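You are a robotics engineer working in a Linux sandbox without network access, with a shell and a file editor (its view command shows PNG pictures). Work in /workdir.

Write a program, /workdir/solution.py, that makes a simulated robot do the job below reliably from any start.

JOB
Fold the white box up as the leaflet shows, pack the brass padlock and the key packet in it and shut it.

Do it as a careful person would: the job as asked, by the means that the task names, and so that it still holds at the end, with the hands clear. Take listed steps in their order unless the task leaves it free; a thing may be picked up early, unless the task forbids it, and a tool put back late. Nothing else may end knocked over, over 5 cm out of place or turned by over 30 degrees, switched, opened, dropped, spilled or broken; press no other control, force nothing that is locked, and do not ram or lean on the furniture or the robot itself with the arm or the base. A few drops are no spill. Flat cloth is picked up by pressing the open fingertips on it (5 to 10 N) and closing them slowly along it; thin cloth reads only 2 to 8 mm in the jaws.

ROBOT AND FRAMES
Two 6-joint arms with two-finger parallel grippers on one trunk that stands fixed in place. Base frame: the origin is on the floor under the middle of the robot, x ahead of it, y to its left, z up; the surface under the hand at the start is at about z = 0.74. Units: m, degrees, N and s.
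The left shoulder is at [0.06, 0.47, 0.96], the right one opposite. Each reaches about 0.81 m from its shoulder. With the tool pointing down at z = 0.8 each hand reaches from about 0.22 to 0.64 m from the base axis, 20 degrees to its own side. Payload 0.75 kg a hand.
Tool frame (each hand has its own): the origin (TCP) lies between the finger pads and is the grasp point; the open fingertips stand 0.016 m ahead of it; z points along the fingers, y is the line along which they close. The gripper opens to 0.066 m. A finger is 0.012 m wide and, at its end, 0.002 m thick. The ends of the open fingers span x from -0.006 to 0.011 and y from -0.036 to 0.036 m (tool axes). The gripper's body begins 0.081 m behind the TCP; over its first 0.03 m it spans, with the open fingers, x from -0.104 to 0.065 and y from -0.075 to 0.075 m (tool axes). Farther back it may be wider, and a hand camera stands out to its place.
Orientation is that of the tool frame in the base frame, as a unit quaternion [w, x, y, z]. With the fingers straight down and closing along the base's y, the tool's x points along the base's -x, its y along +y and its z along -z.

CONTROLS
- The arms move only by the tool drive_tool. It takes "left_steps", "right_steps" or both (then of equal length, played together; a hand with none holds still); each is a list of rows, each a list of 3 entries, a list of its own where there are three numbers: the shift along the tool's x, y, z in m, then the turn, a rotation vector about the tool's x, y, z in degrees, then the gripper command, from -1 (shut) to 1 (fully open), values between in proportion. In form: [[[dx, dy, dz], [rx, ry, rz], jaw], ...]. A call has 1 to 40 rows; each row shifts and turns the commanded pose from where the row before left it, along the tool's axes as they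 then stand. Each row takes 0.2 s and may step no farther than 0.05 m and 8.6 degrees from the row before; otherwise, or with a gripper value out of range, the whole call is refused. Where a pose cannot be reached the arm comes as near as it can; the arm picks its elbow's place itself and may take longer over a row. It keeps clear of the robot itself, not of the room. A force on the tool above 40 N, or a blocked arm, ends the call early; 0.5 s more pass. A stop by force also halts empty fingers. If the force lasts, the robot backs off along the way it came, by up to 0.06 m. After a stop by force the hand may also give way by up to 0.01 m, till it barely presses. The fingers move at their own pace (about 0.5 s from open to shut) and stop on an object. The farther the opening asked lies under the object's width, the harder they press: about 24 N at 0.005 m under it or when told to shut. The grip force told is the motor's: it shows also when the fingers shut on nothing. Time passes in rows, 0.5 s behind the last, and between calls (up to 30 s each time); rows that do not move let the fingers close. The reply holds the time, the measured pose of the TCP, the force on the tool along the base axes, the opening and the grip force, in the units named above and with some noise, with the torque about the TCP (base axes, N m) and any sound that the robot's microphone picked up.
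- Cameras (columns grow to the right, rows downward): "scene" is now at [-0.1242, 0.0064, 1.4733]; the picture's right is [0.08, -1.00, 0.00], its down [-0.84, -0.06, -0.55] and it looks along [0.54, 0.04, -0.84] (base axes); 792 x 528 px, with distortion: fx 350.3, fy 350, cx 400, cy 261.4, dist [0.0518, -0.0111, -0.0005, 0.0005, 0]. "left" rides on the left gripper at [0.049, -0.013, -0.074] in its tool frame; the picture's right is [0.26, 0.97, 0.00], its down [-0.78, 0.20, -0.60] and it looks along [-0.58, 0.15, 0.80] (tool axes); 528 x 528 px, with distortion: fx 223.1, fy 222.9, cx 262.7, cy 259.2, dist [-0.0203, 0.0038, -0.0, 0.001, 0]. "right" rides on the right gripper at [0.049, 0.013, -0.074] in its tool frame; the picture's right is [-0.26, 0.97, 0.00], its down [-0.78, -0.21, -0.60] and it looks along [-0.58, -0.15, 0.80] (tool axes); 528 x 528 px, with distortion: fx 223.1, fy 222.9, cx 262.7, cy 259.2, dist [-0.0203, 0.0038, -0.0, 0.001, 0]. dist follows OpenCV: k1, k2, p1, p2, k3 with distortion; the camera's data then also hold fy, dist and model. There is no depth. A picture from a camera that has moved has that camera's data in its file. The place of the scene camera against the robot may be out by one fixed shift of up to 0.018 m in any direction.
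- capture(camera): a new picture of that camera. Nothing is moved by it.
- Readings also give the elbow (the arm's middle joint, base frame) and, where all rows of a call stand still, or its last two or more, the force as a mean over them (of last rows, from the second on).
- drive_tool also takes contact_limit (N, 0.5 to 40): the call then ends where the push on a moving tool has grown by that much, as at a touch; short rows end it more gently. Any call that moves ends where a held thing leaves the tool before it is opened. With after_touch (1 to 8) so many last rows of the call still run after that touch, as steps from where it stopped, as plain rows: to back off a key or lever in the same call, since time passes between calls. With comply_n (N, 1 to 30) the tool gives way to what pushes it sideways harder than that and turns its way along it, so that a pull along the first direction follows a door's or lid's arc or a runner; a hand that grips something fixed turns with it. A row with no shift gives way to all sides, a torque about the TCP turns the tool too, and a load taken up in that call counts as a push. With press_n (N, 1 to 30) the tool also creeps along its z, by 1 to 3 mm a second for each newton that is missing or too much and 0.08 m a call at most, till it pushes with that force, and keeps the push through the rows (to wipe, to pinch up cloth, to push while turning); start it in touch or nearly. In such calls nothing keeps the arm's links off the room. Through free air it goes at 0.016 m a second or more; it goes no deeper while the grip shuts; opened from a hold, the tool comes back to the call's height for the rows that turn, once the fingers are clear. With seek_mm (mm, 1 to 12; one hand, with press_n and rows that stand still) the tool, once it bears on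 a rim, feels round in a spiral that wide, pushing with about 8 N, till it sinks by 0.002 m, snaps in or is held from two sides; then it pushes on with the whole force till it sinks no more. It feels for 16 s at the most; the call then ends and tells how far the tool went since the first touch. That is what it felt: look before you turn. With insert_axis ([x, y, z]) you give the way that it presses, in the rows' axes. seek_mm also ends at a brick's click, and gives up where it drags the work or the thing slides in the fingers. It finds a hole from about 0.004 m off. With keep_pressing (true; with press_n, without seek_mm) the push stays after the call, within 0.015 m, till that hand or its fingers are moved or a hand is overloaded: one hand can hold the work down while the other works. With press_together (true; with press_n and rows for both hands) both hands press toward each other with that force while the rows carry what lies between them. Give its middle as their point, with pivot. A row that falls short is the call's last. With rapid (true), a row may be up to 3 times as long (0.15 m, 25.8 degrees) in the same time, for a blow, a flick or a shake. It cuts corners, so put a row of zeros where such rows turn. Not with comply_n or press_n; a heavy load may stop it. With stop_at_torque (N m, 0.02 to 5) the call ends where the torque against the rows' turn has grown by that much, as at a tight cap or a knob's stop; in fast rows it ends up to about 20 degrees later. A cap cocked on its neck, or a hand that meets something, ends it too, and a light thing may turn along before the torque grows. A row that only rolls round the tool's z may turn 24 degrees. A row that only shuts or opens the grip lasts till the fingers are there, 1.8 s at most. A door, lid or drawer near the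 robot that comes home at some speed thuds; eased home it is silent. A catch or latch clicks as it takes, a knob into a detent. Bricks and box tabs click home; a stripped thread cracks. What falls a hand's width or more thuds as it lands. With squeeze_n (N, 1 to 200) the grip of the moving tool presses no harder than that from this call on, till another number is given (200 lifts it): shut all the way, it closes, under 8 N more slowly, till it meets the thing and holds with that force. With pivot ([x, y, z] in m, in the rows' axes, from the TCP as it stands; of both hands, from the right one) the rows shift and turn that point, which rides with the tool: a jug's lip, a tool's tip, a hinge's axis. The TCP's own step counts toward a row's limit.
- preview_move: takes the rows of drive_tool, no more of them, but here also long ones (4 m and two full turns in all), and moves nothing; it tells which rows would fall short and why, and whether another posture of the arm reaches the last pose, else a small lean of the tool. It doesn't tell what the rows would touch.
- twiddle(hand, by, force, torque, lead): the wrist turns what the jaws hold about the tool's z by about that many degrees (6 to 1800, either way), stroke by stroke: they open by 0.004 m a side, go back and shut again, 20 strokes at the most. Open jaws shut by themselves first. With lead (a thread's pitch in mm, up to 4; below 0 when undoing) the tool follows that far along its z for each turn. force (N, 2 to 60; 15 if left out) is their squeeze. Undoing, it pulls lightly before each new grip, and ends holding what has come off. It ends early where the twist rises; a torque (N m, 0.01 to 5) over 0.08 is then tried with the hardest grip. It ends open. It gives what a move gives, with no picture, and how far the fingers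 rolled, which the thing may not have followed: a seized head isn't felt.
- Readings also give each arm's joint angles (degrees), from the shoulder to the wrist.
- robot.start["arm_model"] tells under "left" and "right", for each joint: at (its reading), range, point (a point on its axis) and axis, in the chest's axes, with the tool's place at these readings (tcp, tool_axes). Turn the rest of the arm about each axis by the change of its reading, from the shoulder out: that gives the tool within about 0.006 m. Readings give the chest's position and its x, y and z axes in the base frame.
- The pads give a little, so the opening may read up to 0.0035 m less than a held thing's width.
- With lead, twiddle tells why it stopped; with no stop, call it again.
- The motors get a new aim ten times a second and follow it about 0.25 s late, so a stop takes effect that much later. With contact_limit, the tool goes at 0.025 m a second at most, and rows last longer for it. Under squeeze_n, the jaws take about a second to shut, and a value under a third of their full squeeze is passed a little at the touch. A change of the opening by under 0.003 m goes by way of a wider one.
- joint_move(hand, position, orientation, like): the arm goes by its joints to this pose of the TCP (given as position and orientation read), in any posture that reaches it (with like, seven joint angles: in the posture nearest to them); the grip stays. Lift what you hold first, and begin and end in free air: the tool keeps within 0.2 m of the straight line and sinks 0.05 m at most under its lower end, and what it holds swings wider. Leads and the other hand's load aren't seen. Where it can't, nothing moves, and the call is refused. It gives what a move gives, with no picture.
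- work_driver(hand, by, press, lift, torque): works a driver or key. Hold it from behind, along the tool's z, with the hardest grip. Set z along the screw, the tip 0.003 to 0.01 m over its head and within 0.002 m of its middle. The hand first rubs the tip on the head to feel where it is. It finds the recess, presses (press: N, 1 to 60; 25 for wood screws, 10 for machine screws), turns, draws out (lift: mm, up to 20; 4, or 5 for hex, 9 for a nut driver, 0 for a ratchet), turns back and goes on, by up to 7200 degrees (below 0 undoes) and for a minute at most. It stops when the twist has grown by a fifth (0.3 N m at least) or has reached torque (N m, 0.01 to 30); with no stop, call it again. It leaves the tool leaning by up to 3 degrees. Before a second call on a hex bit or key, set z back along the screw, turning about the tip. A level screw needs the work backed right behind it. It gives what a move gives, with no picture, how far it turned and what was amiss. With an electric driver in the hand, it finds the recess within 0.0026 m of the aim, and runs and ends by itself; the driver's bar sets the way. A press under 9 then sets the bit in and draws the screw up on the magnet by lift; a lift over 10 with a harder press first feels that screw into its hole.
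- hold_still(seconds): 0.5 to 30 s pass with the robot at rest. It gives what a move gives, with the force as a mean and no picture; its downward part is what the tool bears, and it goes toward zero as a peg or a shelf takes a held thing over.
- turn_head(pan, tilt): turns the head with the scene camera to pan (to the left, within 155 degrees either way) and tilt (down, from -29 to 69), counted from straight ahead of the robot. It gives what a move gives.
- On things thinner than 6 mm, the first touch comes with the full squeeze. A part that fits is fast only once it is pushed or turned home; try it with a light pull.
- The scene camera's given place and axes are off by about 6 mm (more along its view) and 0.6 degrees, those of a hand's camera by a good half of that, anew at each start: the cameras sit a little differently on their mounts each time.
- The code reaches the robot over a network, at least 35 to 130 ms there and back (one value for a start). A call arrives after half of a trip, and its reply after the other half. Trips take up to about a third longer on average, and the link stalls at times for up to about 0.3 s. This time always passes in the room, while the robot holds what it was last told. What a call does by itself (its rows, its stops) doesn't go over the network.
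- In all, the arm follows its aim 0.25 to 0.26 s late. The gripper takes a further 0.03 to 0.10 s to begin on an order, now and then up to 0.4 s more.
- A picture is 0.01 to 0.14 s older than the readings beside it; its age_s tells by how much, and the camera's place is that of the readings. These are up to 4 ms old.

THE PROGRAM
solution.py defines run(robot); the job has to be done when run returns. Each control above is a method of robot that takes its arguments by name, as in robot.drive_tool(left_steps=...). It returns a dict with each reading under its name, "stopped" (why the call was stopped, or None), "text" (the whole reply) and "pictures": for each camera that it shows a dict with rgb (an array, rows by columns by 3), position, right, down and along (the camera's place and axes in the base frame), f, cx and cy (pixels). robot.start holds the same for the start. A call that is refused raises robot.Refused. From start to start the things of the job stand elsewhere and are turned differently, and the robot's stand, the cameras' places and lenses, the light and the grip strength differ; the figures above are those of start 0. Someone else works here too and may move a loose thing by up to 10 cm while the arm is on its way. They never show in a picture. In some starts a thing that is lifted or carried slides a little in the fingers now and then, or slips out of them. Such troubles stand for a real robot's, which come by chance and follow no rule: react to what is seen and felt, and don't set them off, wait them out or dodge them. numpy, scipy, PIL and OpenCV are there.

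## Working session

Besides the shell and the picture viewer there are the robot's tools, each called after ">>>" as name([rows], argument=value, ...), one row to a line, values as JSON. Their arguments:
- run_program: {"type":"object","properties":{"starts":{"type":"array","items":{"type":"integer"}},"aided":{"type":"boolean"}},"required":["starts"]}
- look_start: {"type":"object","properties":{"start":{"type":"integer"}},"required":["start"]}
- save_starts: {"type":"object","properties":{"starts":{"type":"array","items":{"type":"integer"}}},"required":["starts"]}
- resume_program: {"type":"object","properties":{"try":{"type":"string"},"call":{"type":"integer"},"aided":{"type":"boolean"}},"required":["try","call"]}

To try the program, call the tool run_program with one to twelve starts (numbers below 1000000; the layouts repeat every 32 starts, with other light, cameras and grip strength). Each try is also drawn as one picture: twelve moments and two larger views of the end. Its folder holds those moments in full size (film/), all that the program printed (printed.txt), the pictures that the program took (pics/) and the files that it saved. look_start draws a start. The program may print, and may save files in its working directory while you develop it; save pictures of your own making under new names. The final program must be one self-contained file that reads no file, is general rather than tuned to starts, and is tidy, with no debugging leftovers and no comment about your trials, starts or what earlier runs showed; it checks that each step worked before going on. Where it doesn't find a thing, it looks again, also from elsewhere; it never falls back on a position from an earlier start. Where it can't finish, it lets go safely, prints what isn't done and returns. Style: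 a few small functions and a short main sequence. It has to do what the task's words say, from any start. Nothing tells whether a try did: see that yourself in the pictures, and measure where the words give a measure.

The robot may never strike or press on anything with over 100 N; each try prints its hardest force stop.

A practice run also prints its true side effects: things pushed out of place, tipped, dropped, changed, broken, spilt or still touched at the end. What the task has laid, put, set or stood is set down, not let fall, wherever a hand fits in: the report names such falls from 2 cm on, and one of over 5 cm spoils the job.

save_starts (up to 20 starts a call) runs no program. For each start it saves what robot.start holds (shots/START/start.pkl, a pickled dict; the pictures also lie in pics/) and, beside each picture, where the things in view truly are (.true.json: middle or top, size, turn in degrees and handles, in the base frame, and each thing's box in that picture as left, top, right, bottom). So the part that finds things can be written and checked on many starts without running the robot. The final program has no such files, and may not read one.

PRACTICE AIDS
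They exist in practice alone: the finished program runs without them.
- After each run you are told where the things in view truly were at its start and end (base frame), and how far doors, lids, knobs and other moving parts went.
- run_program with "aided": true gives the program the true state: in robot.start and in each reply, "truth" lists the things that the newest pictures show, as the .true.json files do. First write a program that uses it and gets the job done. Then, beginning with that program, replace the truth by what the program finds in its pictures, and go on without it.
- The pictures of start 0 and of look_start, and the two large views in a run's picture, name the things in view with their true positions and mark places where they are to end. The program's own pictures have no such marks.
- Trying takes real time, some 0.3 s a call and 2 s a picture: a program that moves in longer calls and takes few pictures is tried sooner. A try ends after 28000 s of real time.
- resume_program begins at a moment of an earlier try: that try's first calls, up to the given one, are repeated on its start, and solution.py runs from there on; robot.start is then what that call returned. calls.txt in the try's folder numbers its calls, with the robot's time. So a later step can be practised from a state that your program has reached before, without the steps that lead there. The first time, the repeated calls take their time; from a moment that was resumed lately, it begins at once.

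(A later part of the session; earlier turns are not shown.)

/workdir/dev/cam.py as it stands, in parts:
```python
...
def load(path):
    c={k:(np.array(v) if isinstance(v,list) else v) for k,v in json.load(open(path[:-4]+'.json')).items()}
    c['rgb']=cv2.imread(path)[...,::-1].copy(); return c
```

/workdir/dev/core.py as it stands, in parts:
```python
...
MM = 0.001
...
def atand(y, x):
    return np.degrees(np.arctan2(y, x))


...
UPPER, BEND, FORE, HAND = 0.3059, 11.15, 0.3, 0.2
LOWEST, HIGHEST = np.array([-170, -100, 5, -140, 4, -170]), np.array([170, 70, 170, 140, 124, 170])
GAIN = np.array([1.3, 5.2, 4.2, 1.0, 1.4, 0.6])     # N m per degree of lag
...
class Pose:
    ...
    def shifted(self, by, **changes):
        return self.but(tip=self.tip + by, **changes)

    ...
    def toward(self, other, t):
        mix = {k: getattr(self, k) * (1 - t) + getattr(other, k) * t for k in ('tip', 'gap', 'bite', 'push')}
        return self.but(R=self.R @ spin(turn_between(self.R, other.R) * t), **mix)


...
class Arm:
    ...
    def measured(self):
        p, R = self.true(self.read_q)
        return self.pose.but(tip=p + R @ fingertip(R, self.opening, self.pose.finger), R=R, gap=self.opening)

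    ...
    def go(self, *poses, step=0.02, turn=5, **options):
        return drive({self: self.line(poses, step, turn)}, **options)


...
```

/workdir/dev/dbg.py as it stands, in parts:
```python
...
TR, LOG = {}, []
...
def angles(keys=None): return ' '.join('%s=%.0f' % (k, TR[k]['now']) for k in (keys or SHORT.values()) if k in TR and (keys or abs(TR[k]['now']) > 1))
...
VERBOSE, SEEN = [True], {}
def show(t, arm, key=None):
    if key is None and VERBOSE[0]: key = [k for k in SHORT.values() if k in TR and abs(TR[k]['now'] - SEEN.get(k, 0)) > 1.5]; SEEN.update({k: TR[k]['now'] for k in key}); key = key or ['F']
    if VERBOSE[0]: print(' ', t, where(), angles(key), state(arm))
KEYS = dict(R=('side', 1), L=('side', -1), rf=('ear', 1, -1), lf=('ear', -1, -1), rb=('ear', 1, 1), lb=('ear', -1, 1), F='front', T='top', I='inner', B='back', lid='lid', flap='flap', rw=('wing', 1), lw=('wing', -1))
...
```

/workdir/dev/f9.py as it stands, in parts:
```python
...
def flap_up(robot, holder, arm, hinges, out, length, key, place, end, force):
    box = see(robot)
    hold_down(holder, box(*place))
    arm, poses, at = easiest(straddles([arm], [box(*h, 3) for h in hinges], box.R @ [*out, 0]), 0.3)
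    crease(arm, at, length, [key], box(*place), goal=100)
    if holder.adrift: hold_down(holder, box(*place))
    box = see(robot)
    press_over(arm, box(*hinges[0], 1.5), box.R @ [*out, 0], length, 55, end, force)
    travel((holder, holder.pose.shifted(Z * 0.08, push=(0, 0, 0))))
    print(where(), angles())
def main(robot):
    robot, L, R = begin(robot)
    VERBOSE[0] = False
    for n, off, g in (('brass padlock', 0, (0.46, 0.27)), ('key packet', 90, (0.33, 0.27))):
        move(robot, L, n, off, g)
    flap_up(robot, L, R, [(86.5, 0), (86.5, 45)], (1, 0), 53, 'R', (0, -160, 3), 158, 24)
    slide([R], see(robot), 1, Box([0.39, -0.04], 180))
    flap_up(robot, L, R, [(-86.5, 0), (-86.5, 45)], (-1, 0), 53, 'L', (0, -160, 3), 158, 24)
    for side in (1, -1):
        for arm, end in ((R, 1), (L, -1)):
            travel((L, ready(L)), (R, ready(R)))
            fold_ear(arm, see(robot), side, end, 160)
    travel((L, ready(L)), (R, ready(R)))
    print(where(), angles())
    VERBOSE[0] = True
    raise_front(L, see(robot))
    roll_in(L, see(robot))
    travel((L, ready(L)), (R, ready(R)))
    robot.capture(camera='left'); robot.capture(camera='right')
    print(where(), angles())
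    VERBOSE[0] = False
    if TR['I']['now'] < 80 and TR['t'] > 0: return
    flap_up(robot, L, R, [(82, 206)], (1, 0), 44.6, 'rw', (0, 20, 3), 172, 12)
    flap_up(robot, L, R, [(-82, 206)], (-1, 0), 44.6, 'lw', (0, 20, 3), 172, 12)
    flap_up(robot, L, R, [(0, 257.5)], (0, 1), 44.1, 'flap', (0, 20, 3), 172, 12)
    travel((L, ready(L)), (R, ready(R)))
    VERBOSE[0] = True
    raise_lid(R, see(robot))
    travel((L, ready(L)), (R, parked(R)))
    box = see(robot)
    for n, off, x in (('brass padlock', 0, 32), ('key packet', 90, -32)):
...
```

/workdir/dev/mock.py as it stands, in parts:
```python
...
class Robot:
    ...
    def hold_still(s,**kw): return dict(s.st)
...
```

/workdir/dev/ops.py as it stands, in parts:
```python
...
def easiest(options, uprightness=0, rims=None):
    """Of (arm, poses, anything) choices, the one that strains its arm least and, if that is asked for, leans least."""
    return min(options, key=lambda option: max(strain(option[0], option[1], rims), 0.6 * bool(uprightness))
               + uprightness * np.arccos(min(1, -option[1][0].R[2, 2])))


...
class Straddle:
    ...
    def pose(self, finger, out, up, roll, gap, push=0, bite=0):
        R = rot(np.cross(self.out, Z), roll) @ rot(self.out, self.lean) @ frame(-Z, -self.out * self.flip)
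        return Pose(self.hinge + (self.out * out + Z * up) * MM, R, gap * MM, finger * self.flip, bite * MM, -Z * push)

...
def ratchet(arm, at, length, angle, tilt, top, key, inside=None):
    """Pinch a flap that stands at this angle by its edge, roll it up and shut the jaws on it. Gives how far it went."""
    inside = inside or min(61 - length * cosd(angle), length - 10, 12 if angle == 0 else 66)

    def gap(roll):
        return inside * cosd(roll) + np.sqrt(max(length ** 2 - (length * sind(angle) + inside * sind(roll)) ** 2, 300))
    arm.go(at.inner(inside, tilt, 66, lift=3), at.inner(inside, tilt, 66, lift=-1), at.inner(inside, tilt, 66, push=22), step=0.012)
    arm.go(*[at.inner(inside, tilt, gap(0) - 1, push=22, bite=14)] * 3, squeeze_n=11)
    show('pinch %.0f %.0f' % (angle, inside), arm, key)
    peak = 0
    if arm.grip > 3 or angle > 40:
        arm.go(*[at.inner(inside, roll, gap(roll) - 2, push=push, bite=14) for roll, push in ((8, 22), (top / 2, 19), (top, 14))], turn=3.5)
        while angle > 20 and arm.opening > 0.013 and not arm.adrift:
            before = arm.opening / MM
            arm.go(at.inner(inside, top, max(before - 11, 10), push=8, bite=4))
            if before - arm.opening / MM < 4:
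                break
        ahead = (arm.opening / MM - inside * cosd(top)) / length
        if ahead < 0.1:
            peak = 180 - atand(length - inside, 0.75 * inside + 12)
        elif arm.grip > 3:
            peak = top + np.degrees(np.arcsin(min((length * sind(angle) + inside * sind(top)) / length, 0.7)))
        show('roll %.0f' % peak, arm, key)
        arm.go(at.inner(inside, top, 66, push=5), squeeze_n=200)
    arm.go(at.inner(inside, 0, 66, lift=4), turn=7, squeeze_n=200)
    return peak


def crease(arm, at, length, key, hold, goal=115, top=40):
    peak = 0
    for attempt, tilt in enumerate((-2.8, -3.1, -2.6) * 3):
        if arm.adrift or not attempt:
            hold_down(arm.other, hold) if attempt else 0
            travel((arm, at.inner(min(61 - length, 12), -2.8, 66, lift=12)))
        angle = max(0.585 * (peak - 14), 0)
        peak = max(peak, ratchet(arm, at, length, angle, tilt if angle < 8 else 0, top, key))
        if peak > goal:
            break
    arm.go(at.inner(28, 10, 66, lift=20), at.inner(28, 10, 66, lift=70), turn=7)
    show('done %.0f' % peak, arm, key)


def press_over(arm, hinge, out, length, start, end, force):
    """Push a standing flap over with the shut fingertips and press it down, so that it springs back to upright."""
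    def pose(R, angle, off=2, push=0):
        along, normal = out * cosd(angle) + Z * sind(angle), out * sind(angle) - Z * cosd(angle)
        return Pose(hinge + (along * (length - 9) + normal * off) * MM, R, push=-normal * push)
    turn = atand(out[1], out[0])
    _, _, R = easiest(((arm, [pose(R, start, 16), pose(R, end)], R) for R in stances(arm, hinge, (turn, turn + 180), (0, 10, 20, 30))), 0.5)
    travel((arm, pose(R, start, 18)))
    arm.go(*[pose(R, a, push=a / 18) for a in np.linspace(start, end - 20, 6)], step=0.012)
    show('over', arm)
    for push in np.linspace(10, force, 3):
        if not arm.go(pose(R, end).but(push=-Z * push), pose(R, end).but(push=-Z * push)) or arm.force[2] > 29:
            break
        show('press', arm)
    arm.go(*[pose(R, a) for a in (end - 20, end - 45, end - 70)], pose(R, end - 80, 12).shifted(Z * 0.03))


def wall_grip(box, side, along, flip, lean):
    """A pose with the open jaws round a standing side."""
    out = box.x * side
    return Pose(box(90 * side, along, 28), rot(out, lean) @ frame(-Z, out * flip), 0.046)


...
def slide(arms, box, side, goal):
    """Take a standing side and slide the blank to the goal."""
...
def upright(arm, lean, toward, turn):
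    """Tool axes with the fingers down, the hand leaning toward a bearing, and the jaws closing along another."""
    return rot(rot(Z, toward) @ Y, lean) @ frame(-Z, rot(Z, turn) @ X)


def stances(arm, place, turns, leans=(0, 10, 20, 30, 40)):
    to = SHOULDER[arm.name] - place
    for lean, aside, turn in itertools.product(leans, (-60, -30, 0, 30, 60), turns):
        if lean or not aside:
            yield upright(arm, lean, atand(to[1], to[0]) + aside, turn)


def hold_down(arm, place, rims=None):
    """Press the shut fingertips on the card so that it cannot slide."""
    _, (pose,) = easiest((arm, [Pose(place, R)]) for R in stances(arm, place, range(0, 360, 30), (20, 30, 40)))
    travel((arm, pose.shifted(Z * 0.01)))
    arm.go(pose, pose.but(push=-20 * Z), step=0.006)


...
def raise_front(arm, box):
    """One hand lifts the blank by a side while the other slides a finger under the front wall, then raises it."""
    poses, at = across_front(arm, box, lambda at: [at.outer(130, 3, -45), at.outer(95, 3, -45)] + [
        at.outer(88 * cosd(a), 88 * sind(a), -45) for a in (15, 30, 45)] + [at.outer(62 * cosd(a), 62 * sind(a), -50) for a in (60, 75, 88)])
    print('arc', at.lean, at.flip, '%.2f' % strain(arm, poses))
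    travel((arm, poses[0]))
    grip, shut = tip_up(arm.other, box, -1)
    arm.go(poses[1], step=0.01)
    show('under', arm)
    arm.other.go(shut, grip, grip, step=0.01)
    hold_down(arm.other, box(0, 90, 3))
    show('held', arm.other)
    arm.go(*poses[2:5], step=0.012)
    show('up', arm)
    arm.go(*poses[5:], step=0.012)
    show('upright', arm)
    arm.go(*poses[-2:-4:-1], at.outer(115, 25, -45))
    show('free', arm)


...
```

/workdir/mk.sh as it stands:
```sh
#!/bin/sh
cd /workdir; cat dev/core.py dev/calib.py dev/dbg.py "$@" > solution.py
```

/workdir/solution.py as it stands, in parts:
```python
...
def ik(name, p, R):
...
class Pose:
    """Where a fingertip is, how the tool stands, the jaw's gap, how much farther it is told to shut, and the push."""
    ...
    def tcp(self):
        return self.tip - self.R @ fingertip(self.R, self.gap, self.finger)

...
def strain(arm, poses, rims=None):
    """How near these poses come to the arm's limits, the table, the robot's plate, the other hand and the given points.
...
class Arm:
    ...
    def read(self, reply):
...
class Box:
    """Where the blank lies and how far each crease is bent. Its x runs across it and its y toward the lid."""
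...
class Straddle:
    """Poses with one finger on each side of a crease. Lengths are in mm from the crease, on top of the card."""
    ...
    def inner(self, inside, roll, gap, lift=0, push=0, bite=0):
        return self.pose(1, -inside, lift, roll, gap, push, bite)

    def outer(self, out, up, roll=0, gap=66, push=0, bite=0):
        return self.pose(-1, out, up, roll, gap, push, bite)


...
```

>>> run_program(starts=[1,27], aided=true)

```text
start 1: the program ran to its end; ended at 313 s after 169 calls; force stops 0; side effects: none; picture: runs/044_start1/film.png
truly, at the start (base frame, m): white box middle [0.422, -0.065, 0.741], turned 173.0 degrees; brass padlock middle [0.492, 0.198, 0.748], turned 16.0 degrees; white box inside top [0.422, -0.066, 0.743], turned 173.0 degrees; key packet middle [0.41, 0.216, 0.748], turned 3.0 degrees; white box right side middle [0.31, -0.051, 0.741], turned to -0.0 degrees (shut 90.0, open 0.0); white box inner wall middle [0.441, 0.092, 0.741], turned to -0.0 degrees (shut 90.0, open 0.0); white box right back ear middle [0.298, -0.148, 0.741], turned to 0.0 degrees (shut 90.0, open 0.0); white box right front ear middle [0.322, 0.046, 0.741], turned to -0.0 degrees (shut 90.0, open 0.0); white box back wall middle [0.41, -0.162, 0.741], turned to -0.0 degrees (shut 90.0, open 0.0); white box wall top middle [0.438, 0.063, 0.741], turned to -0.0 degrees (shut 90.0, open 0.0); white box front wall middle [0.434, 0.033, 0.741], turned to -0.0 degrees (shut 90.0, open 0.0); white box right lid wing middle [0.298, -0.245, 0.741], turned to 0.0 degrees (shut 90.0, open 0.0); white box left side middle [0.535, -0.078, 0.741], turned to -0.0 degrees (shut 90.0, open 0.0); white box lid middle [0.399, -0.254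, 0.741], turned to 0.0 degrees (shut 90.0, open 0.0); white box left back ear middle [0.523, -0.175, 0.741], turned to 0.0 degrees (shut 90.0, open 0.0); white box left front ear middle [0.546, 0.019, 0.741], turned to -0.0 degrees (shut 90.0, open 0.0)
truly, at the end (base frame, m): white box middle [0.387, -0.049, 0.741], turned 176.0 degrees; brass padlock middle [0.464, 0.269, 0.748], turned -8.0 degrees; white box inside top [0.387, -0.051, 0.743], turned 176.0 degrees; key packet middle [0.332, 0.272, 0.748], turned -89.0 degrees; white box left back ear middle [0.442, -0.129, 0.771], turned to 76.6 degrees (shut 90.0, open 0.0); white box lid middle [0.372, -0.24, 0.748], turned to -0.4 degrees (shut 90.0, open 0.0); white box inner wall middle [0.399, 0.108, 0.744], turned to 1.3 degrees (shut 90.0, open 0.0); white box right back ear middle [0.321, -0.118, 0.77], turned to 79.3 degrees (shut 90.0, open 0.0); white box back wall middle [0.379, -0.147, 0.743], turned to 3.3 degrees (shut 90.0, open 0.0); white box wall top middle [0.397, 0.079, 0.742], turned to 1.2 degrees (shut 90.0, open 0.0); white box right front ear middle [0.333, 0.029, 0.77], turned to 79.2 degrees (shut 90.0, open 0.0); white box left lid wing middle [0.473, -0.251, 0.748], turned to 0.4 degrees (shut 90.0, open 0.0); white box front wall middle [0.395, 0.049, 0.742], turned to 0.5 degrees (shut 90.0, open 0.0); white box right lid wing middle [0.27, -0.235, 0.748], turned to 0.4 degrees (shut 90.0, open 0.0); white box left front ear middle [0.454, 0.021, 0.771], turned to 76.9 degrees (shut 90.0, open 0.0); white box lid flap middle [0.365, -0.328, 0.752], turned to 0.0 degrees (shut 90.0, open 0.0)
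truly, parts that move: white box right side turns from 90 (shut) to 0 (open) degrees: -0 at the start, -0 to 151.4 on the way, 85.1 at the end; white box inner wall turns from 90 (shut) to 0 (open) degrees: -0 at the start, -0 to 3.9 on the way, 1.3 at the end; white box right back ear turns from 90 (shut) to 0 (open) degrees: 0 at the start, -35 to 156.2 on the way, 79.3 at the end; white box right front ear turns from 90 (shut) to 0 (open) degrees: -0 at the start, -34.7 to 157 on the way, 79.2 at the end; white box back wall turns from 90 (shut) to 0 (open) degrees: -0 at the start, -0.5 to 21 on the way, 3.3 at the end; white box wall top turns from 90 (shut) to 0 (open) degrees: -0 at the start, -0.5 to 4.4 on the way, 1.2 at the end; white box front wall turns from 90 (shut) to 0 (open) degrees: -0 at the start, -0.1 to 9 on the way, 0.5 at the end; white box right lid wing turns from 90 (shut) to 0 (open) degrees: 0 at the start, 0 to 0.4 on the way, 0.4 at the end
  ! 58.1 stopped in row 2 (right hand): the held thing left the tool; the commanded pose is now the measured one
t112 box 423 -60 742 174.0 t0 R=84 rf=-16 rb=-16
t193 box 378 -36 742 177.0 t0 R=84 L=83 rf=-16 lf=-8 rb=-16 lb=-8
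t261 box 387 -44 742 177.0 t0 R=85 L=83 rf=79 lf=77 rb=79 lb=77
arc 0 -1 0.08
  tipped 0.30 t270 box 389 -42 760 178.0 t7 R=88 L=83 rf=79 lf=77 rb=79 lb=77 B=3 lid=3 r e[1 1 1] r[ 0 -1  0] F[ 6  9 -7] g2.3/21
  under t271 box 388 -42 760 178.0 t7 F=0 l e[0 1 0] r[0 0 0] F[-6  6  6] g66.0/0
  held t279 box 387 -47 743 176.0 t2 R=85 F=3 B=2 lid=0 r e[ 1  0 -1] r[0 0 0] F[ 4  5 21] g0.1/15
  up t281 box 387 -49 759 176.0 t14 rb=93 F=8 T=4 I=4 B=14 l e[ 0  4 -1] r[1 0 0] F[ 3  0 -8] g65.9/1
  upright t283 box 388 -52 767 176.0 t21 rb=100 T=3 I=2 B=21 l e[ 7  9 -2] r[0 0 1] F[-6  9  5] g65.9/1
  free t285 box 388 -48 746 176.0 t3 rb=80 F=1 T=1 B=3 l e[-2  0  1] r[0 0 0] F[ 8 -6 -9] g65.6/0
roll -20 -1 0.71
  r5 [0. 0. 0.] t291 box 388 -48 745 176.0 t3 F=1 l e[1 0 2] r[0 0 0] F[-2  3 -2] g49.8/0
  r6 [ 1. -2. -2.] t292 box 388 -48 745 176.0 t3 F=1 l e[ 0  0 -1] r[0 0 0] F[-7  7  4] g49.8/0
  r7 [ 1. -1. -1.] t294 box 388 -48 745 176.0 t3 F=1 l e[ 1  2 -1] r[0 0 0] F[-5  7  4] g49.8/0
  r8 [ 1. -2. -1.] t295 box 388 -48 745 176.0 t3 F=1 l e[ 0  1 -1] r[0 0 0] F[-4  7  7] g49.8/0
  ! 296.5 left hand out of reach, approached as far as the arm can: row 2 (row 2: the arm can't take that pose from this posture; short by 0.004 m and 1.0 degrees)
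  r9 [0. 0. 0.] t296 box 388 -48 745 176.0 t3 F=1 l e[0 0 0] r[0 0 0] F[-5  7  6] g46.5/0
  r10 [0. 0. 0.] t300 box 388 -48 745 176.0 t3 F=1 l e[ 3 -7 10] r[-1 -1  0] F[-8 12  2] g34.0/0
  r11 [-0.  1. -4.] t301 box 388 -48 745 176.0 t3 F=1 l e[ 1 -2  3] r[0 0 0] F[-7 14  3] g28.6/0
  r12 [-1.  2. -5.] t302 box 388 -48 745 176.0 t3 F=1 l e[ 1 -3  2] r[0 0 0] F[ 1 -4  4] g22.7/0
  r13 [-2.  3. -5.] t303 box 388 -48 745 176.0 t3 F=1 l e[ 0  0 -3] r[1 0 0] F[-2  2  2] g15.5/0
  r14 [-3.  4. -2.] t304 box 388 -48 745 176.0 t3 F=1 l e[ 0 -4  1] r[0 0 0] F[  8 -16  -7] g0.0/16
  free t306 box 388 -48 745 176.0 t3 F=1 l e[ 3 -3  7] r[0 0 0] F[ 1 -1 -7] g26.1/0
t312 box 387 -49 741 176.0 t0 R=85 L=83 rf=79 lf=77 rb=79 lb=77 T=1 I=1 B=3

start 27: the program ran to its end; ended at 294 s after 156 calls; force stops 1, the hardest at 40 N; side effects: none; picture: runs/044_start27/film.png
truly, at the start (base frame, m): white box middle [0.407, -0.038, 0.741], turned -168.0 degrees; brass padlock middle [0.44, 0.208, 0.748], turned -31.0 degrees; white box inside top [0.407, -0.039, 0.743], turned -168.0 degrees; key packet middle [0.602, 0.157, 0.748], turned -13.0 degrees; white box inner wall middle [0.374, 0.117, 0.741], turned to -0.0 degrees (shut 90.0, open 0.0); white box wall top middle [0.38, 0.088, 0.741], turned to -0.0 degrees (shut 90.0, open 0.0); white box front wall middle [0.386, 0.059, 0.741], turned to -0.0 degrees (shut 90.0, open 0.0); white box left front ear middle [0.497, 0.081, 0.741], turned to -0.0 degrees (shut 90.0, open 0.0); white box right front ear middle [0.276, 0.034, 0.741], turned to -0.0 degrees (shut 90.0, open 0.0); white box right side middle [0.296, -0.061, 0.741], turned to -0.0 degrees (shut 90.0, open 0.0); white box right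 back ear middle [0.316, -0.157, 0.741], turned to 0.0 degrees (shut 90.0, open 0.0); white box back wall middle [0.427, -0.134, 0.741], turned to -0.0 degrees (shut 90.0, open 0.0); white box left side middle [0.517, -0.014, 0.741], turned to -0.0 degrees (shut 90.0, open 0.0); white box right lid wing middle [0.347, -0.249, 0.741], turned to 0.0 degrees (shut 90.0, open 0.0); lever key middle [0.366, 0.527, 0.781], turned -90.0 degrees; white box lid middle [0.447, -0.225, 0.741], turned to 0.0 degrees (shut 90.0, open 0.0)
truly, at the end (base frame, m): white box middle [0.377, -0.053, 0.741], turned 171.0 degrees; brass padlock middle [0.457, 0.272, 0.748], turned 1.0 degrees; white box inside top [0.376, -0.055, 0.743], turned 171.0 degrees; key packet middle [0.33, 0.268, 0.748], turned 90.0 degrees; white box inner wall middle [0.396, 0.07, 0.809], turned to 1.4 degrees (shut 90.0, open 0.0); white box left back ear middle [0.431, -0.139, 0.775], turned to 74.9 degrees (shut 90.0, open 0.0); white box wall top middle [0.393, 0.053, 0.785], turned to 1.3 degrees (shut 90.0, open 0.0); white box lid middle [0.348, -0.242, 0.75], turned to -0.3 degrees (shut 90.0, open 0.0); white box back wall middle [0.362, -0.151, 0.744], turned to 4.4 degrees (shut 90.0, open 0.0); white box right back ear middle [0.301, -0.116, 0.775], turned to 80.9 degrees (shut 90.0, open 0.0); white box left lid wing middle [0.448, -0.261, 0.751], turned to 0.5 degrees (shut 90.0, open 0.0); white box front wall middle [0.39, 0.034, 0.762], turned to 50.7 degrees (shut 90.0, open 0.0); white box right front ear middle [0.323, 0.029, 0.775], turned to 79.2 degrees (shut 90.0, open 0.0); white box left front ear middle [0.453, 0.01, 0.775], turned to 77.9 degrees (shut 90.0, open 0.0); white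 box lid flap middle [0.334, -0.329, 0.757], turned to 0.1 degrees (shut 90.0, open 0.0); white box right lid wing middle [0.246, -0.23, 0.751], turned to 0.2 degrees (shut 90.0, open 0.0)
truly, parts that move: white box inner wall turns from 90 (shut) to 0 (open) degrees: -0 at the start, -5.4 to 3.9 on the way, 1.4 at the end; white box wall top turns from 90 (shut) to 0 (open) degrees: -0 at the start, -5.9 to 4.6 on the way, 1.3 at the end; white box front wall turns from 90 (shut) to 0 (open) degrees: -0 at the start, -0.1 to 95 on the way, 50.7 at the end; white box left front ear turns from 90 (shut) to 0 (open) degrees: -0 at the start, -24.6 to 154.7 on the way, 77.9 at the end; white box right front ear turns from 90 (shut) to 0 (open) degrees: -0 at the start, -13.7 to 156.4 on the way, 79.2 at the end; white box right side turns from 90 (shut) to 0 (open) degrees: -0 at the start, -0 to 143.3 on the way, 74.6 at the end; white box right back ear turns from 90 (shut) to 0 (open) degrees: 0 at the start, -13.8 to 160.2 on the way, 80.9 at the end; white box back wall turns from 90 (shut) to 0 (open) degrees: -0 at the start, -0.8 to 21.7 on the way, 4.4 at the end
  ! 71.5 stopped in row 3 (right hand): the force on the tool passed its limit at 40 N (the readings are from after the stop); the commanded pose is now the measured one
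t76 box 408 -38 742 -168.0 t0 R=76
t176 box 375 -37 742 176.0 t0 R=76 L=83 lf=-9 lb=-9
t243 box 376 -37 742 175.0 t0 R=76 L=84 rf=79 lf=78 rb=81 lb=76
arc 0 1 0.57
  tipped 0.39 t254 box 375 -35 760 176.0 t7 R=87 L=84 rf=79 lf=78 rb=81 lb=76 B=3 lid=2 r e[-1 -2  0] r[ 0 -1  1] F[ 7  8 -6] g2.0/33
  under t256 box 375 -36 760 175.0 t7 F=0 l e[ 1 -1  0] r[0 0 0] F[-6  4  5] g65.9/0
  held t264 box 376 -38 744 174.0 t2 R=77 F=3 lid=0 r e[-3 -1 -1] r[0 0 0] F[-2 -2 24] g0.2/26
  up t266 box 375 -40 760 174.0 t15 rb=93 F=9 T=5 I=4 B=15 l e[ 2  3 -1] r[1 0 0] F[ 3  0 -7] g65.9/0
  upright t267 box 376 -44 768 173.0 t22 R=80 rb=99 F=12 T=2 I=1 B=22 l e[ 2  5 -1] r[1 0 0] F[-7  9  4] g65.9/0
  free t269 box 377 -39 746 173.0 t4 R=78 rb=83 F=6 B=4 l e[0 1 1] r[0 0 0] F[ 8 -6 -8] g65.9/0
roll -20 -1 0.70
  r5 [0. 0. 0.] t277 box 377 -41 758 173.0 t14 rb=92 F=10 B=14 l e[ 2  3 -1] r[0 0 0] F[ 1  1 -7] g50.0/0
  r6 [ 1. -2. -0.] t278 box 376 -42 762 173.0 t17 rb=95 F=11 B=17 l e[ 1  2 -2] r[0 0 0] F[-5  8  4] g50.0/0
  r7 [ 0. -2.  1.] t280 box 377 -42 761 173.0 t16 F=16 T=4 I=4 l e[ 2  4 -1] r[0 0 1] F[-6 12  7] g50.2/0
  r8 [ 3. -7. -2.] t281 box 379 -41 748 172.0 t6 L=82 rb=84 F=45 T=-6 I=-5 B=6 l e[10 11 -5] r[1 1 2] F[-8 20  8] g51.0/4
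  r9 [  3. -11.  -2.] t282 box 379 -41 746 172.0 t4 L=79 rf=86 lf=86 F=77 T=-4 I=-3 B=4 l e[7 2 3] r[-1  0  1] F[-5 11  8] g46.1/4
  r10 [  2. -11.  -3.] t284 box 379 -41 746 172.0 t4 rf=90 lf=90 F=90 T=-2 I=-2 l e[ 6 -5  4] r[-2 -1  0] F[-2 15  4] g34.6/2
  r11 [-2. -6. -1.] t286 box 379 -41 743 172.0 t1 rf=99 lf=100 rb=81 F=92 B=2 l e[-2 -3  1] r[0 0 0] F[-4 19  3] g29.8/3
  r12 [-2. -6. -1.] t287 box 379 -41 741 172.0 t0 rf=108 lf=111 F=94 l e[-2 -4  3] r[0 0 0] F[ 0  5 11] g24.5/6
  r13 [-1. -6. -3.] t288 box 380 -41 741 172.0 t0 R=76 rf=116 lf=119 T=-4 I=-4 l e[ 0 -4  8] r[-1  0  0] F[ 4 -1 16] g17.8/4
  r14 [ 1. -7. -9.] t289 box 381 -42 741 171.0 t0 L=74 rf=97 lf=96 F=92 I=-5 l e[ 1 -5 11] r[0 0 0] F[ 4  0 14] g1.7/34
  free t291 box 381 -43 755 171.0 t11 R=75 rf=82 rb=90 F=68 T=2 I=2 B=11 l e[-2  1 -1] r[0 0 0] F[ 1 -2 -8] g26.5/0
t294 box 377 -53 741 171.0 t0 R=75 L=74 rf=79 lf=78 rb=81 lb=75 F=51 T=1 I=1 B=4
```

```bash
cd /workdir; cat > tmp/t.py <<'EOF'
import numpy as np
exec(open('solution.py').read())
class O: pass
L,R=O(),O(); L.name,R.name='left','right'; L.other,R.other=R,L
R.pose=Pose([.3,-.5,1.1],np.eye(3))
box=Box([.388,-.048],176)
for flip in (-1,1):
  for lean in (-20,-10,0,10):
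    at=Straddle(box(0,-71.6,3),-box.y,flip,lean)
    P=[at.inner(-110,-45,50,lift=58),at.inner(0,-45,50,lift=90),at.inner(30,-44,50,lift=76)]+[at.outer(1.5,*r) for r in ((35,-32,45),(35,-9,37),(18,0,10))]
    print(flip,lean,'%.2f'%strain(L,P),' '.join(str(ik('left',p.tcp(),p.R).round().astype(int)) for p in P))
EOF
python3 tmp/t.py; python3 -c "
import pickle;d=pickle.load(open('shots/1/start.pkl','rb'))
for j in d['arm_model']['left']['joints'] if 'joints' in d['arm_model']['left'] else d['arm_model']['left'].items(): print(j)" | cut -c1-200
```

```text
-1 -20 0.71 [ -31   28  124 -118   30   76] [ -45   30  110 -110   17   55] [ -48   34  104 -109   14   51] [-52  36  97 -24  11 -32] [-58  43  78  17  41 -66] [-59  47  73  22  50 -68]
-1 -10 0.65 [-27  31 117 -89  35  52] [-41  32 104 -79  27  27] [-44  36  98 -76  25  22] [-48  38  90 -36  26 -18] [-54  46  70   3  50 -53] [-56  51  64   9  59 -56]
-1 0 0.84 [-25  34 110 -72  44  37] [-38  36  97 -66  40  16] [-42  40  91 -64  38  11] [-46  42  83 -39  39 -15] [-52  50  62  -7  62 -45] [-53  55  55   0  70 -49]
-1 10 1.04 [-24  38 102 -61  55  28] [-36  40  88 -59  52  10] [-40  44  83 -58  51   6] [-43  46  74 -40  54 -14] [-49  56  51 -14  74 -41] [-51  62  42  -7  83 -45]
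1 -20 2.26 [ -31   28  125 -120   30 -102] [ -46   30  111 -114   17 -122] [ -49   34  105 -113   14 -125] [-53  36  98 -23  10 147] [-58  42  80  17  40 112] [-60  47  75  22  49 111]
1 -10 2.66 [ -28   30  119  -91   35 -127] [ -42   32  105  -81   27 -151] [ -45   36  100  -78   24 -157] [-49  38  92 -36  24 162] [-55  45  72   3  49 126] [-56  50  66   9  58 123]
1 0 2.78 [ -26   33  112  -73   43 -142] [ -39   35   98  -67   39 -163] [ -42   39   93  -65   37 -168] [-46  41  85 -39  38 166] [-52  49  64  -7  60 135] [-54  54  57   0  68 130]
1 10 2.83 [ -24   36  104  -62   54 -151] [ -37   39   90  -60   52 -169] [ -40   43   85  -59   50 -173] [-44  45  76 -40  52 167] [-50  55  53 -14  73 139] [-51  60  45  -7  81 134]
('at', [41.99, 12.85, 0.0, 84.64, 0.09, 83.36, 41.79])
('range', [[-175.0, 175.0], [-104.0, 70.0], [0.0, 0.0], [2.0, 178.0], [-175.0, 175.0], [-105.0, 126.0], [-175.0, 175.0]])
('point', [[0.06, 0.47, -0.0481], [0.06, 0.47, 0.0], [0.06, 0.47, 0.0], [0.1527, 0.3865, 0.2792], [0.3001, 0.2539, 0.2532], [0.3738, 0.1876, 0.2402], [0.3726, 0.1885, 0.1354]])
('axis', [[0.0, 0.0, -1.0], [0.6689, 0.7433, 0.0], [0.0, 0.0, 0.0], [0.6689, 0.7433, 0.0], [-0.737, 0.6632, 0.1303], [0.6688, 0.7434, -0.0015], [0.012, -0.0088, 0.9999]])
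('slides', [False, False, False, False, False, False, False])
('tcp', [0.3715, 0.1893, 0.0404])
('tool_axes', [[-0.9999, 0.0023, 0.0113], [0.0024, 1.0, 0.0087], [-0.0113, 0.0088, -0.9999]])
```

```bash
cd /workdir; python3 - <<'EOF'
s=open('dev/core.py').read()
s=s.replace("np.array([-170, -100, 5, -140, 4, -170])","np.array([-170, -100, 5, -140, 12, -170])")
open('dev/core.py','w').write(s)
s=open('dev/ops.py').read()
a=s.index("    arm.go(*[pose(R, a, push=a / 18)"); b=s.index("def wall_grip")
s=s[:a]+'''    arm.go(*[pose(R, a, push=a / 20) for a in np.linspace(start, end - 12, 6)], step=0.012)
    for push in np.arange(11, force, 4.):
        tip = arm.measured().tip - hinge
        show('press %.0f %.0f' % (atand(tip[2], tip @ out) + 3, np.hypot(tip[2], tip @ out) / MM), arm, key)
        if np.linalg.norm(arm.force) > 31 or atand(tip[2], tip @ out) + 3 > end or arm.adrift:
            break
        arm.go(pose(R, end - 12, push=push))
    arm.robot.hold_still(seconds=4)
    show('held', arm, key)
    arm.go(*[pose(R, a) for a in (end - 20, end - 45, end - 70)], pose(R, end - 80, 12).shifted(Z * 0.03))


'''+s[b:]
s=s.replace("def press_over(arm, hinge, out, length, start, end, force):","def press_over(arm, hinge, out, length, start, end, force, key):").replace("(length - 9)","(length - 7)")
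s=s.replace("hold_down(arm.other, box(0, 90, 3))","hold_down(arm.other, box(0, 22, 3), box.y)")
s=s.replace('''def hold_down(arm, place, rims=None):
    """Press the shut fingertips on the card so that it cannot slide."""
    _, (pose,) = easiest((arm, [Pose(place, R)]) for R in stances(arm, place, range(0, 360, 30), (20, 30, 40)))
''','''def hold_down(arm, place, toward=None):
    """Press the shut fingertips on the card so that it cannot slide."""
    choices = stances(arm, place, range(0, 360, 30), (20, 30, 40)) if toward is None else (
        upright(arm, 35, atand(toward[1], toward[0]), atand(toward[1], toward[0]) + turn) for turn in (0, 180))
    _, (pose,) = easiest((arm, [Pose(place, R)]) for R in choices)
''')
s=s.replace("    show('pinch %.0f %.0f' % (angle, inside), arm, key)\n","    BRIEF.append('%.0f/%.0f' % (arm.opening / MM, arm.grip))\n").replace("        show('roll %.0f' % peak, arm, key)\n","        BRIEF.append('>%.0f(%.0f)' % (TR[key[0]]['now'], peak))\n")
s=s.replace("    show('done %.0f' % peak, arm, key)\n","    print(key, ' '.join(BRIEF), angles(key)); BRIEF.clear()\n")
open('dev/ops.py','w').write(s)
s=open('dev/f9.py').read()
s=s.replace("    press_over(arm, box(*hinges[0], 1.5), box.R @ [*out, 0], length, 55, end, force)","    VERBOSE[0] = True; press_over(arm, box(*hinges[0], 1.5), box.R @ [*out, 0], length, 55, end, force, [key]); VERBOSE[0] = False").replace("158, 24)","154, 40)").replace("172, 12)","172, 20)").replace("Box([0.39, -0.04], 180)","Box([0.395, -0.02], 180)")
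open('dev/f9.py','w').write(s)
EOF
echo "BRIEF = []" >> dev/dbg.py
sed -i "s/print(' ', t, where(), angles(key), state(arm))/w = where(); print(' ', t, w if w.split()[2:] != SEEN.get('w') else '', angles(key), state(arm)); SEEN['w'] = w.split()[2:]/; s/^    if VERBOSE\[0\]: w = /    if not VERBOSE[0]: return\n    w = /" dev/dbg.py
./mk.sh dev/ops.py dev/f9.py; python3 dev/mock.py 1 v | grep -E "^[a-su-z]|tipped" | cut -c1-90
```

```text
arc 0 1 0.52
  tipped 0.48  R=70 L=70 rf=75 lf=75 rb=75 lb=75 r e[ 5  4 18] r[ 2 -2  0] F[-1  0  0] g3.
roll -10 -1 1.05Traceback (most recent call last):
  File "/workdir/dev/mock.py", line 49, in <module>
    with contextlib.redirect_stdout(io.StringIO()) if len(sys.argv)<3 else contextlib.nullcontext(): G['run'](r)
                                                                                                     ~~~~~~~~^^^
  File "<string>", line 324, in run
  File "<string>", line 735, in main
  File "<string>", line 706, in flap_up
  File "<string>", line 476, in crease
  File "<string>", line 463, in ratchet
KeyError: 'lw'
```

>>> run_program(starts=[1,27], aided=true)

```text
start 1: the program crashed; ended at 332 s after 171 calls; force stops 1, the hardest at 47 N; side effects: none; picture: runs/045_start1/film.png
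truly, at the start (base frame, m): white box middle [0.422, -0.065, 0.741], turned 173.0 degrees; brass padlock middle [0.492, 0.198, 0.748], turned 16.0 degrees; white box inside top [0.422, -0.066, 0.743], turned 173.0 degrees; key packet middle [0.41, 0.216, 0.748], turned 3.0 degrees; white box right side middle [0.31, -0.051, 0.741], turned to -0.0 degrees (shut 90.0, open 0.0); white box inner wall middle [0.441, 0.092, 0.741], turned to -0.0 degrees (shut 90.0, open 0.0); white box right back ear middle [0.298, -0.148, 0.741], turned to 0.0 degrees (shut 90.0, open 0.0); white box right front ear middle [0.322, 0.046, 0.741], turned to -0.0 degrees (shut 90.0, open 0.0); white box back wall middle [0.41, -0.162, 0.741], turned to -0.0 degrees (shut 90.0, open 0.0); white box wall top middle [0.438, 0.063, 0.741], turned to -0.0 degrees (shut 90.0, open 0.0); white box front wall middle [0.434, 0.033, 0.741], turned to -0.0 degrees (shut 90.0, open 0.0); white box right lid wing middle [0.298, -0.245, 0.741], turned to 0.0 degrees (shut 90.0, open 0.0); white box left side middle [0.535, -0.078, 0.741], turned to -0.0 degrees (shut 90.0, open 0.0); white box lid middle [0.399, -0.254, 0.741], turned to 0.0 degrees (shut 90.0, open 0.0); white box left back ear middle [0.523, -0.175, 0.741], turned to 0.0 degrees (shut 90.0, open 0.0); white box left front ear middle [0.546, 0.019, 0.741], turned to -0.0 degrees (shut 90.0, open 0.0)
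truly, at the end (base frame, m): white box middle [0.386, -0.024, 0.741], turned 177.0 degrees; brass padlock middle [0.464, 0.27, 0.748], turned -7.0 degrees; white box inside top [0.386, -0.026, 0.743], turned 177.0 degrees; key packet middle [0.332, 0.273, 0.748], turned -90.0 degrees; white box inner wall middle [0.392, 0.07, 0.817], turned to 1.3 degrees (shut 90.0, open 0.0); white box wall top middle [0.392, 0.077, 0.788], turned to 47.9 degrees (shut 90.0, open 0.0); white box front wall middle [0.391, 0.062, 0.763], turned to 54.8 degrees (shut 90.0, open 0.0); white box right front ear middle [0.332, 0.049, 0.769], turned to 86.3 degrees (shut 90.0, open 0.0); white box right back ear middle [0.323, -0.094, 0.769], turned to 79.1 degrees (shut 90.0, open 0.0); white box right side middle [0.299, -0.019, 0.768], turned to 88.2 degrees (shut 90.0, open 0.0); white box back wall middle [0.38, -0.122, 0.741], turned to -0.0 degrees (shut 90.0, open 0.0); white box left front ear middle [0.504, 0.066, 0.743], turned to 0.2 degrees (shut 90.0, open 0.0); white box left side middle [0.499, -0.031, 0.743], turned to 2.5 degrees (shut 90.0, open 0.0); white box left back ear middle [0.493, -0.129, 0.743], turned to 1.2 degrees (shut 90.0, open 0.0); white box lid middle [0.374, -0.215, 0.741], turned to 0.0 degrees (shut 90.0, open 0.0); white box left lid wing middle [0.476, -0.225, 0.742], turned to 0.2 degrees (shut 90.0, open 0.0)
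truly, parts that move: white box right side turns from 90 (shut) to 0 (open) degrees: -0 at the start, -0 to 152.4 on the way, 88.2 at the end; white box inner wall turns from 90 (shut) to 0 (open) degrees: -0 at the start, -0 to 12.8 on the way, 1.3 at the end; white box right back ear turns from 90 (shut) to 0 (open) degrees: 0 at the start, -38.9 to 156.6 on the way, 79.1 at the end; white box right front ear turns from 90 (shut) to 0 (open) degrees: -0 at the start, -38.6 to 155.7 on the way, 86.3 at the end; white box back wall turns from 90 (shut) to 0 (open) degrees: -0 at the start, -0.6 to 3.1 on the way, -0 at the end; white box wall top turns from 90 (shut) to 0 (open) degrees: -0 at the start, -0.4 to 88.6 on the way, 47.9 at the end; white box front wall turns from 90 (shut) to 0 (open) degrees: -0 at the start, -0.4 to 97.7 on the way, 54.8 at the end; white box right lid wing turns from 90 (shut) to 0 (open) degrees: 0 at the start, 0 to 0.1 on the way, 0.1 at the end
8] g0.2/17
  up  R=86 F=35 T=8 I=7 l e[ 3  6 -3] r[0 0 0] F[ 2  1 -9] g66.1/1
  upright  R=82 rf=88 F=80 T=4 I=2 l e[ 5  6 -1] r[0 0 1] F[-7 10  3] g66.1/0
  free  rf=79 F=37 T=1 l e[-1  0  0] r[0 0 0] F[ 9 -5 -9] g65.7/0
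roll -10 -1 1.09
  r5 [0. 0. 0.]  R=80 rf=86 F=73 T=3 l e[3 3 0] r[0 0 0] F[-1  2 -3] g49.4/0
  r6 [-0. -1. -0.]  rf=89 F=87 l e[ 2  3 -1] r[0 0 1] F[-6  7  5] g49.4/0
  r7 [ 1. -3. -1.]  rf=108 F=93 T=10 I=8 l e[1 1 0] r[0 0 0] F[-6 10  6] g49.7/0
  r8 [ 1. -4. -1.]  rf=139 F=97 T=24 I=13 l e[ 1 -1  3] r[-1  0  0] F[-6 10  8] g49.9/0
  r9 [ 1. -4. -3.]  R=76 rf=133 T=54 l e[ 0 -3  3] r[-1  0  1] F[-6  8  6] g45.5/1
  r10 [ 1. -3. -4.] t321 box 386 -25 741 176.0 t0 R=78 rf=136 T=62 l e[ 1 -9 16] r[-2 -1  0] F[-5 10 19] g33.1/0
  r11 [  3.  -4. -13.]  rf=137 T=64 l e[  1 -14  24] r[-3 -1  0] F[-14  20  31] g27.4/0
  ! 323.4 stopped in row 2 (left hand): the force on the tool passed its limit at 47 N (the readings are from after the stop); the commanded pose is now the measured one
  r12 [0. 0. 0.]  T=66 l e[0 0 0] r[0 0 0] F[-6  9  5] g23.4/0
  r13 [0. 0. 0.]  R=80 I=11 l e[  2 -26  35] r[-4 -3 -1] F[ 2 -8 21] g16.3/1
  r14 [  2.   1. -14.]  R=92 F=87 T=89 I=8 l e[  1 -28  34] r[-4 -2 -1] F[  2 -10  19] g0.0/16
  free t328 box 386 -24 741 177.0 t0 R=89 rf=88 F=72 T=61 I=3 l e[ 0 -3 10] r[-1  0  0] F[ 2  0 -7] g25.7/0
Traceback (most recent call last):
  File "solution.py", line 324, in run
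    try: main(robot)
         ~~~~^^^^^^^
  File "solution.py", line 729, in main
    travel((L, ready(L)), (R, ready(R)))
    ~~~~~~^^^^^^^^^^^^^^^^^^^^^^^^^^^^^^
  File "solution.py", line 410, in travel
    arm.home(above)
    ~~~~~~~~^^^^^^^
  File "solution.py", line 236, in home
    reply = self.robot.joint_move(hand=self.name, position=p.tolist(), orientation=np.roll(Rotation.from_matrix(R).as_quat(), 1).tolist(),
  File "solution.py", line 283, in call
    r = getattr(s.robot, k)(**kw); s.note(r); s.last = r
Refused: it found no way there; nothing moved

start 27: the program crashed; ended at 310 s after 160 calls; force stops 2, the hardest at 46 N; side effects: none; picture: runs/045_start27/film.png
truly, at the start (base frame, m): white box middle [0.407, -0.038, 0.741], turned -168.0 degrees; brass padlock middle [0.44, 0.208, 0.748], turned -31.0 degrees; white box inside top [0.407, -0.039, 0.743], turned -168.0 degrees; key packet middle [0.602, 0.157, 0.748], turned -13.0 degrees; white box inner wall middle [0.374, 0.117, 0.741], turned to -0.0 degrees (shut 90.0, open 0.0); white box wall top middle [0.38, 0.088, 0.741], turned to -0.0 degrees (shut 90.0, open 0.0); white box front wall middle [0.386, 0.059, 0.741], turned to -0.0 degrees (shut 90.0, open 0.0); white box left front ear middle [0.497, 0.081, 0.741], turned to -0.0 degrees (shut 90.0, open 0.0); white box right front ear middle [0.276, 0.034, 0.741], turned to -0.0 degrees (shut 90.0, open 0.0); white box right side middle [0.296, -0.061, 0.741], turned to -0.0 degrees (shut 90.0, open 0.0); white box right back ear middle [0.316, -0.157, 0.741], turned to 0.0 degrees (shut 90.0, open 0.0); white box back wall middle [0.427, -0.134, 0.741], turned to -0.0 degrees (shut 90.0, open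 0.0); white box left side middle [0.517, -0.014, 0.741], turned to -0.0 degrees (shut 90.0, open 0.0); white box right lid wing middle [0.347, -0.249, 0.741], turned to 0.0 degrees (shut 90.0, open 0.0); lever key middle [0.366, 0.527, 0.781], turned -90.0 degrees; white box lid middle [0.447, -0.225, 0.741], turned to 0.0 degrees (shut 90.0, open 0.0)
truly, at the end (base frame, m): white box middle [0.386, -0.018, 0.741], turned 174.0 degrees; brass padlock middle [0.459, 0.272, 0.748], turned 1.0 degrees; white box inside top [0.385, -0.019, 0.743], turned 174.0 degrees; key packet middle [0.33, 0.268, 0.748], turned 91.0 degrees; white box inner wall middle [0.396, 0.081, 0.817], turned to 15.9 degrees (shut 90.0, open 0.0); white box wall top middle [0.397, 0.085, 0.788], turned to 30.4 degrees (shut 90.0, open 0.0); white box front wall middle [0.395, 0.069, 0.763], turned to 53.5 degrees (shut 90.0, open 0.0); white box left front ear middle [0.458, 0.049, 0.774], turned to 78.4 degrees (shut 90.0, open 0.0); white box right front ear middle [0.333, 0.061, 0.771], turned to 82.5 degrees (shut 90.0, open 0.0); white box right back ear middle [0.317, -0.084, 0.771], turned to 78.6 degrees (shut 90.0, open 0.0); white box left back ear middle [0.442, -0.099, 0.774], turned to 77.0 degrees (shut 90.0, open 0.0); white box right side middle [0.296, -0.008, 0.768], turned to 83.2 degrees (shut 90.0, open 0.0); white box left side middle [0.478, -0.028, 0.767], turned to 77.0 degrees (shut 90.0, open 0.0); white box back wall middle [0.375, -0.115, 0.742], turned to 0.0 degrees (shut 90.0, open 0.0); white box lid middle [0.365, -0.208, 0.742], turned to -0.0 degrees (shut 90.0, open 0.0); white box right lid wing middle [0.263, -0.2, 0.742], turned to 0.4 degrees (shut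 90.0, open 0.0)
truly, parts that move: white box inner wall turns from 90 (shut) to 0 (open) degrees: -0 at the start, -0 to 34.8 on the way, 15.9 at the end; white box wall top turns from 90 (shut) to 0 (open) degrees: -0 at the start, -0.4 to 60.3 on the way, 30.4 at the end; white box front wall turns from 90 (shut) to 0 (open) degrees: -0 at the start, -1.5 to 95.5 on the way, 53.5 at the end; white box left front ear turns from 90 (shut) to 0 (open) degrees: -0 at the start, -10.4 to 155.1 on the way, 78.4 at the end; white box right front ear turns from 90 (shut) to 0 (open) degrees: -0 at the start, -37.4 to 158 on the way, 82.5 at the end; white box right side turns from 90 (shut) to 0 (open) degrees: -0 at the start, -0 to 151.9 on the way, 83.2 at the end; white box right back ear turns from 90 (shut) to 0 (open) degrees: 0 at the start, -37.7 to 156.3 on the way, 78.6 at the end; white box back wall turns from 90 (shut) to 0 (open) degrees: -0 at the start, -0.3 to 3.2 on the way, 0 at the end
6.3/0
roll -10 -1 0.98
  r5 [0. 0. 0.]  R=82 L=72 rf=86 lf=84 F=74 l e[ 1  2 -1] r[0 0 0] F[ 0  2 -5] g49.6/0
  r6 [ 1. -1. -0.]  rf=89 lf=89 F=88 T=4 l e[ 3  2 -1] r[0 0 1] F[-6  7  3] g49.6/0
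  r7 [-1. -1.  1.]  rf=106 lf=96 F=92 T=10 I=8 l e[3 3 0] r[0 0 0] F[-6  9  4] g49.6/0
  r8 [-0. -3. -0.]  rf=132 lf=105 F=95 T=27 I=13 l e[3 1 3] r[0 0 1] F[-5 10  6] g49.8/0
  r9 [ 1. -5. -3.]  R=80 L=76 lf=117 T=53 l e[ 2 -2  5] r[-1  0  1] F[-5  9  8] g45.6/1
  r10 [ 1. -5. -6.]  L=78 lf=119 T=43 I=35 l e[ 3 -8 18] r[-2 -1  0] F[-12  20  24] g34.8/2
  ! 301.1 stopped in row 4 (left hand): the force on the tool passed its limit at 46 N (the readings are from after the stop); the commanded pose is now the measured one
  r11 [0. 0. 0.] t301 box 385 -15 741 174.0 t0 rf=121 T=46 l e[0 0 0] r[0 0 0] F[ 4 -4  3] g36.9/0
  r12 [0. 0. 0.]  L=80 rf=119 T=52 I=31 l e[  2 -17  31] r[-4 -2  0] F[-5  3 19] g23.2/3
  r13 [  3.  -2. -14.]  T=56 I=26 l e[  3 -19  35] r[-4 -2  0] F[ 0 -8 38] g17.4/7
  ! 304.7 stopped in row 2 (left hand): the force on the tool passed its limit at 43 N (the readings are from after the stop); the commanded pose is now the measured one
  r14 [0. 0. 0.] t305 box 386 -17 741 174.0 t0 R=82 rf=115 lf=117 F=90 T=60 l e[0 0 0] r[0 0 0] F[ 3 -5  4] g7.4/0
  free  L=78 rf=87 F=76 T=36 I=19 l e[ 4 -2 10] r[-1 -1  0] F[ 0  0 -6] g26.1/0
Traceback (most recent call last):
  File "solution.py", line 324, in run
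    try: main(robot)
         ~~~~^^^^^^^
  File "solution.py", line 729, in main
    travel((L, ready(L)), (R, ready(R)))
    ~~~~~~^^^^^^^^^^^^^^^^^^^^^^^^^^^^^^
  File "solution.py", line 410, in travel
    arm.home(above)
    ~~~~~~~~^^^^^^^
  File "solution.py", line 236, in home
    reply = self.robot.joint_move(hand=self.name, position=p.tolist(), orientation=np.roll(Rotation.from_matrix(R).as_quat(), 1).tolist(),
  File "solution.py", line 283, in call
    r = getattr(s.robot, k)(**kw); s.note(r); s.last = r
Refused: it found no way there; nothing moved
```

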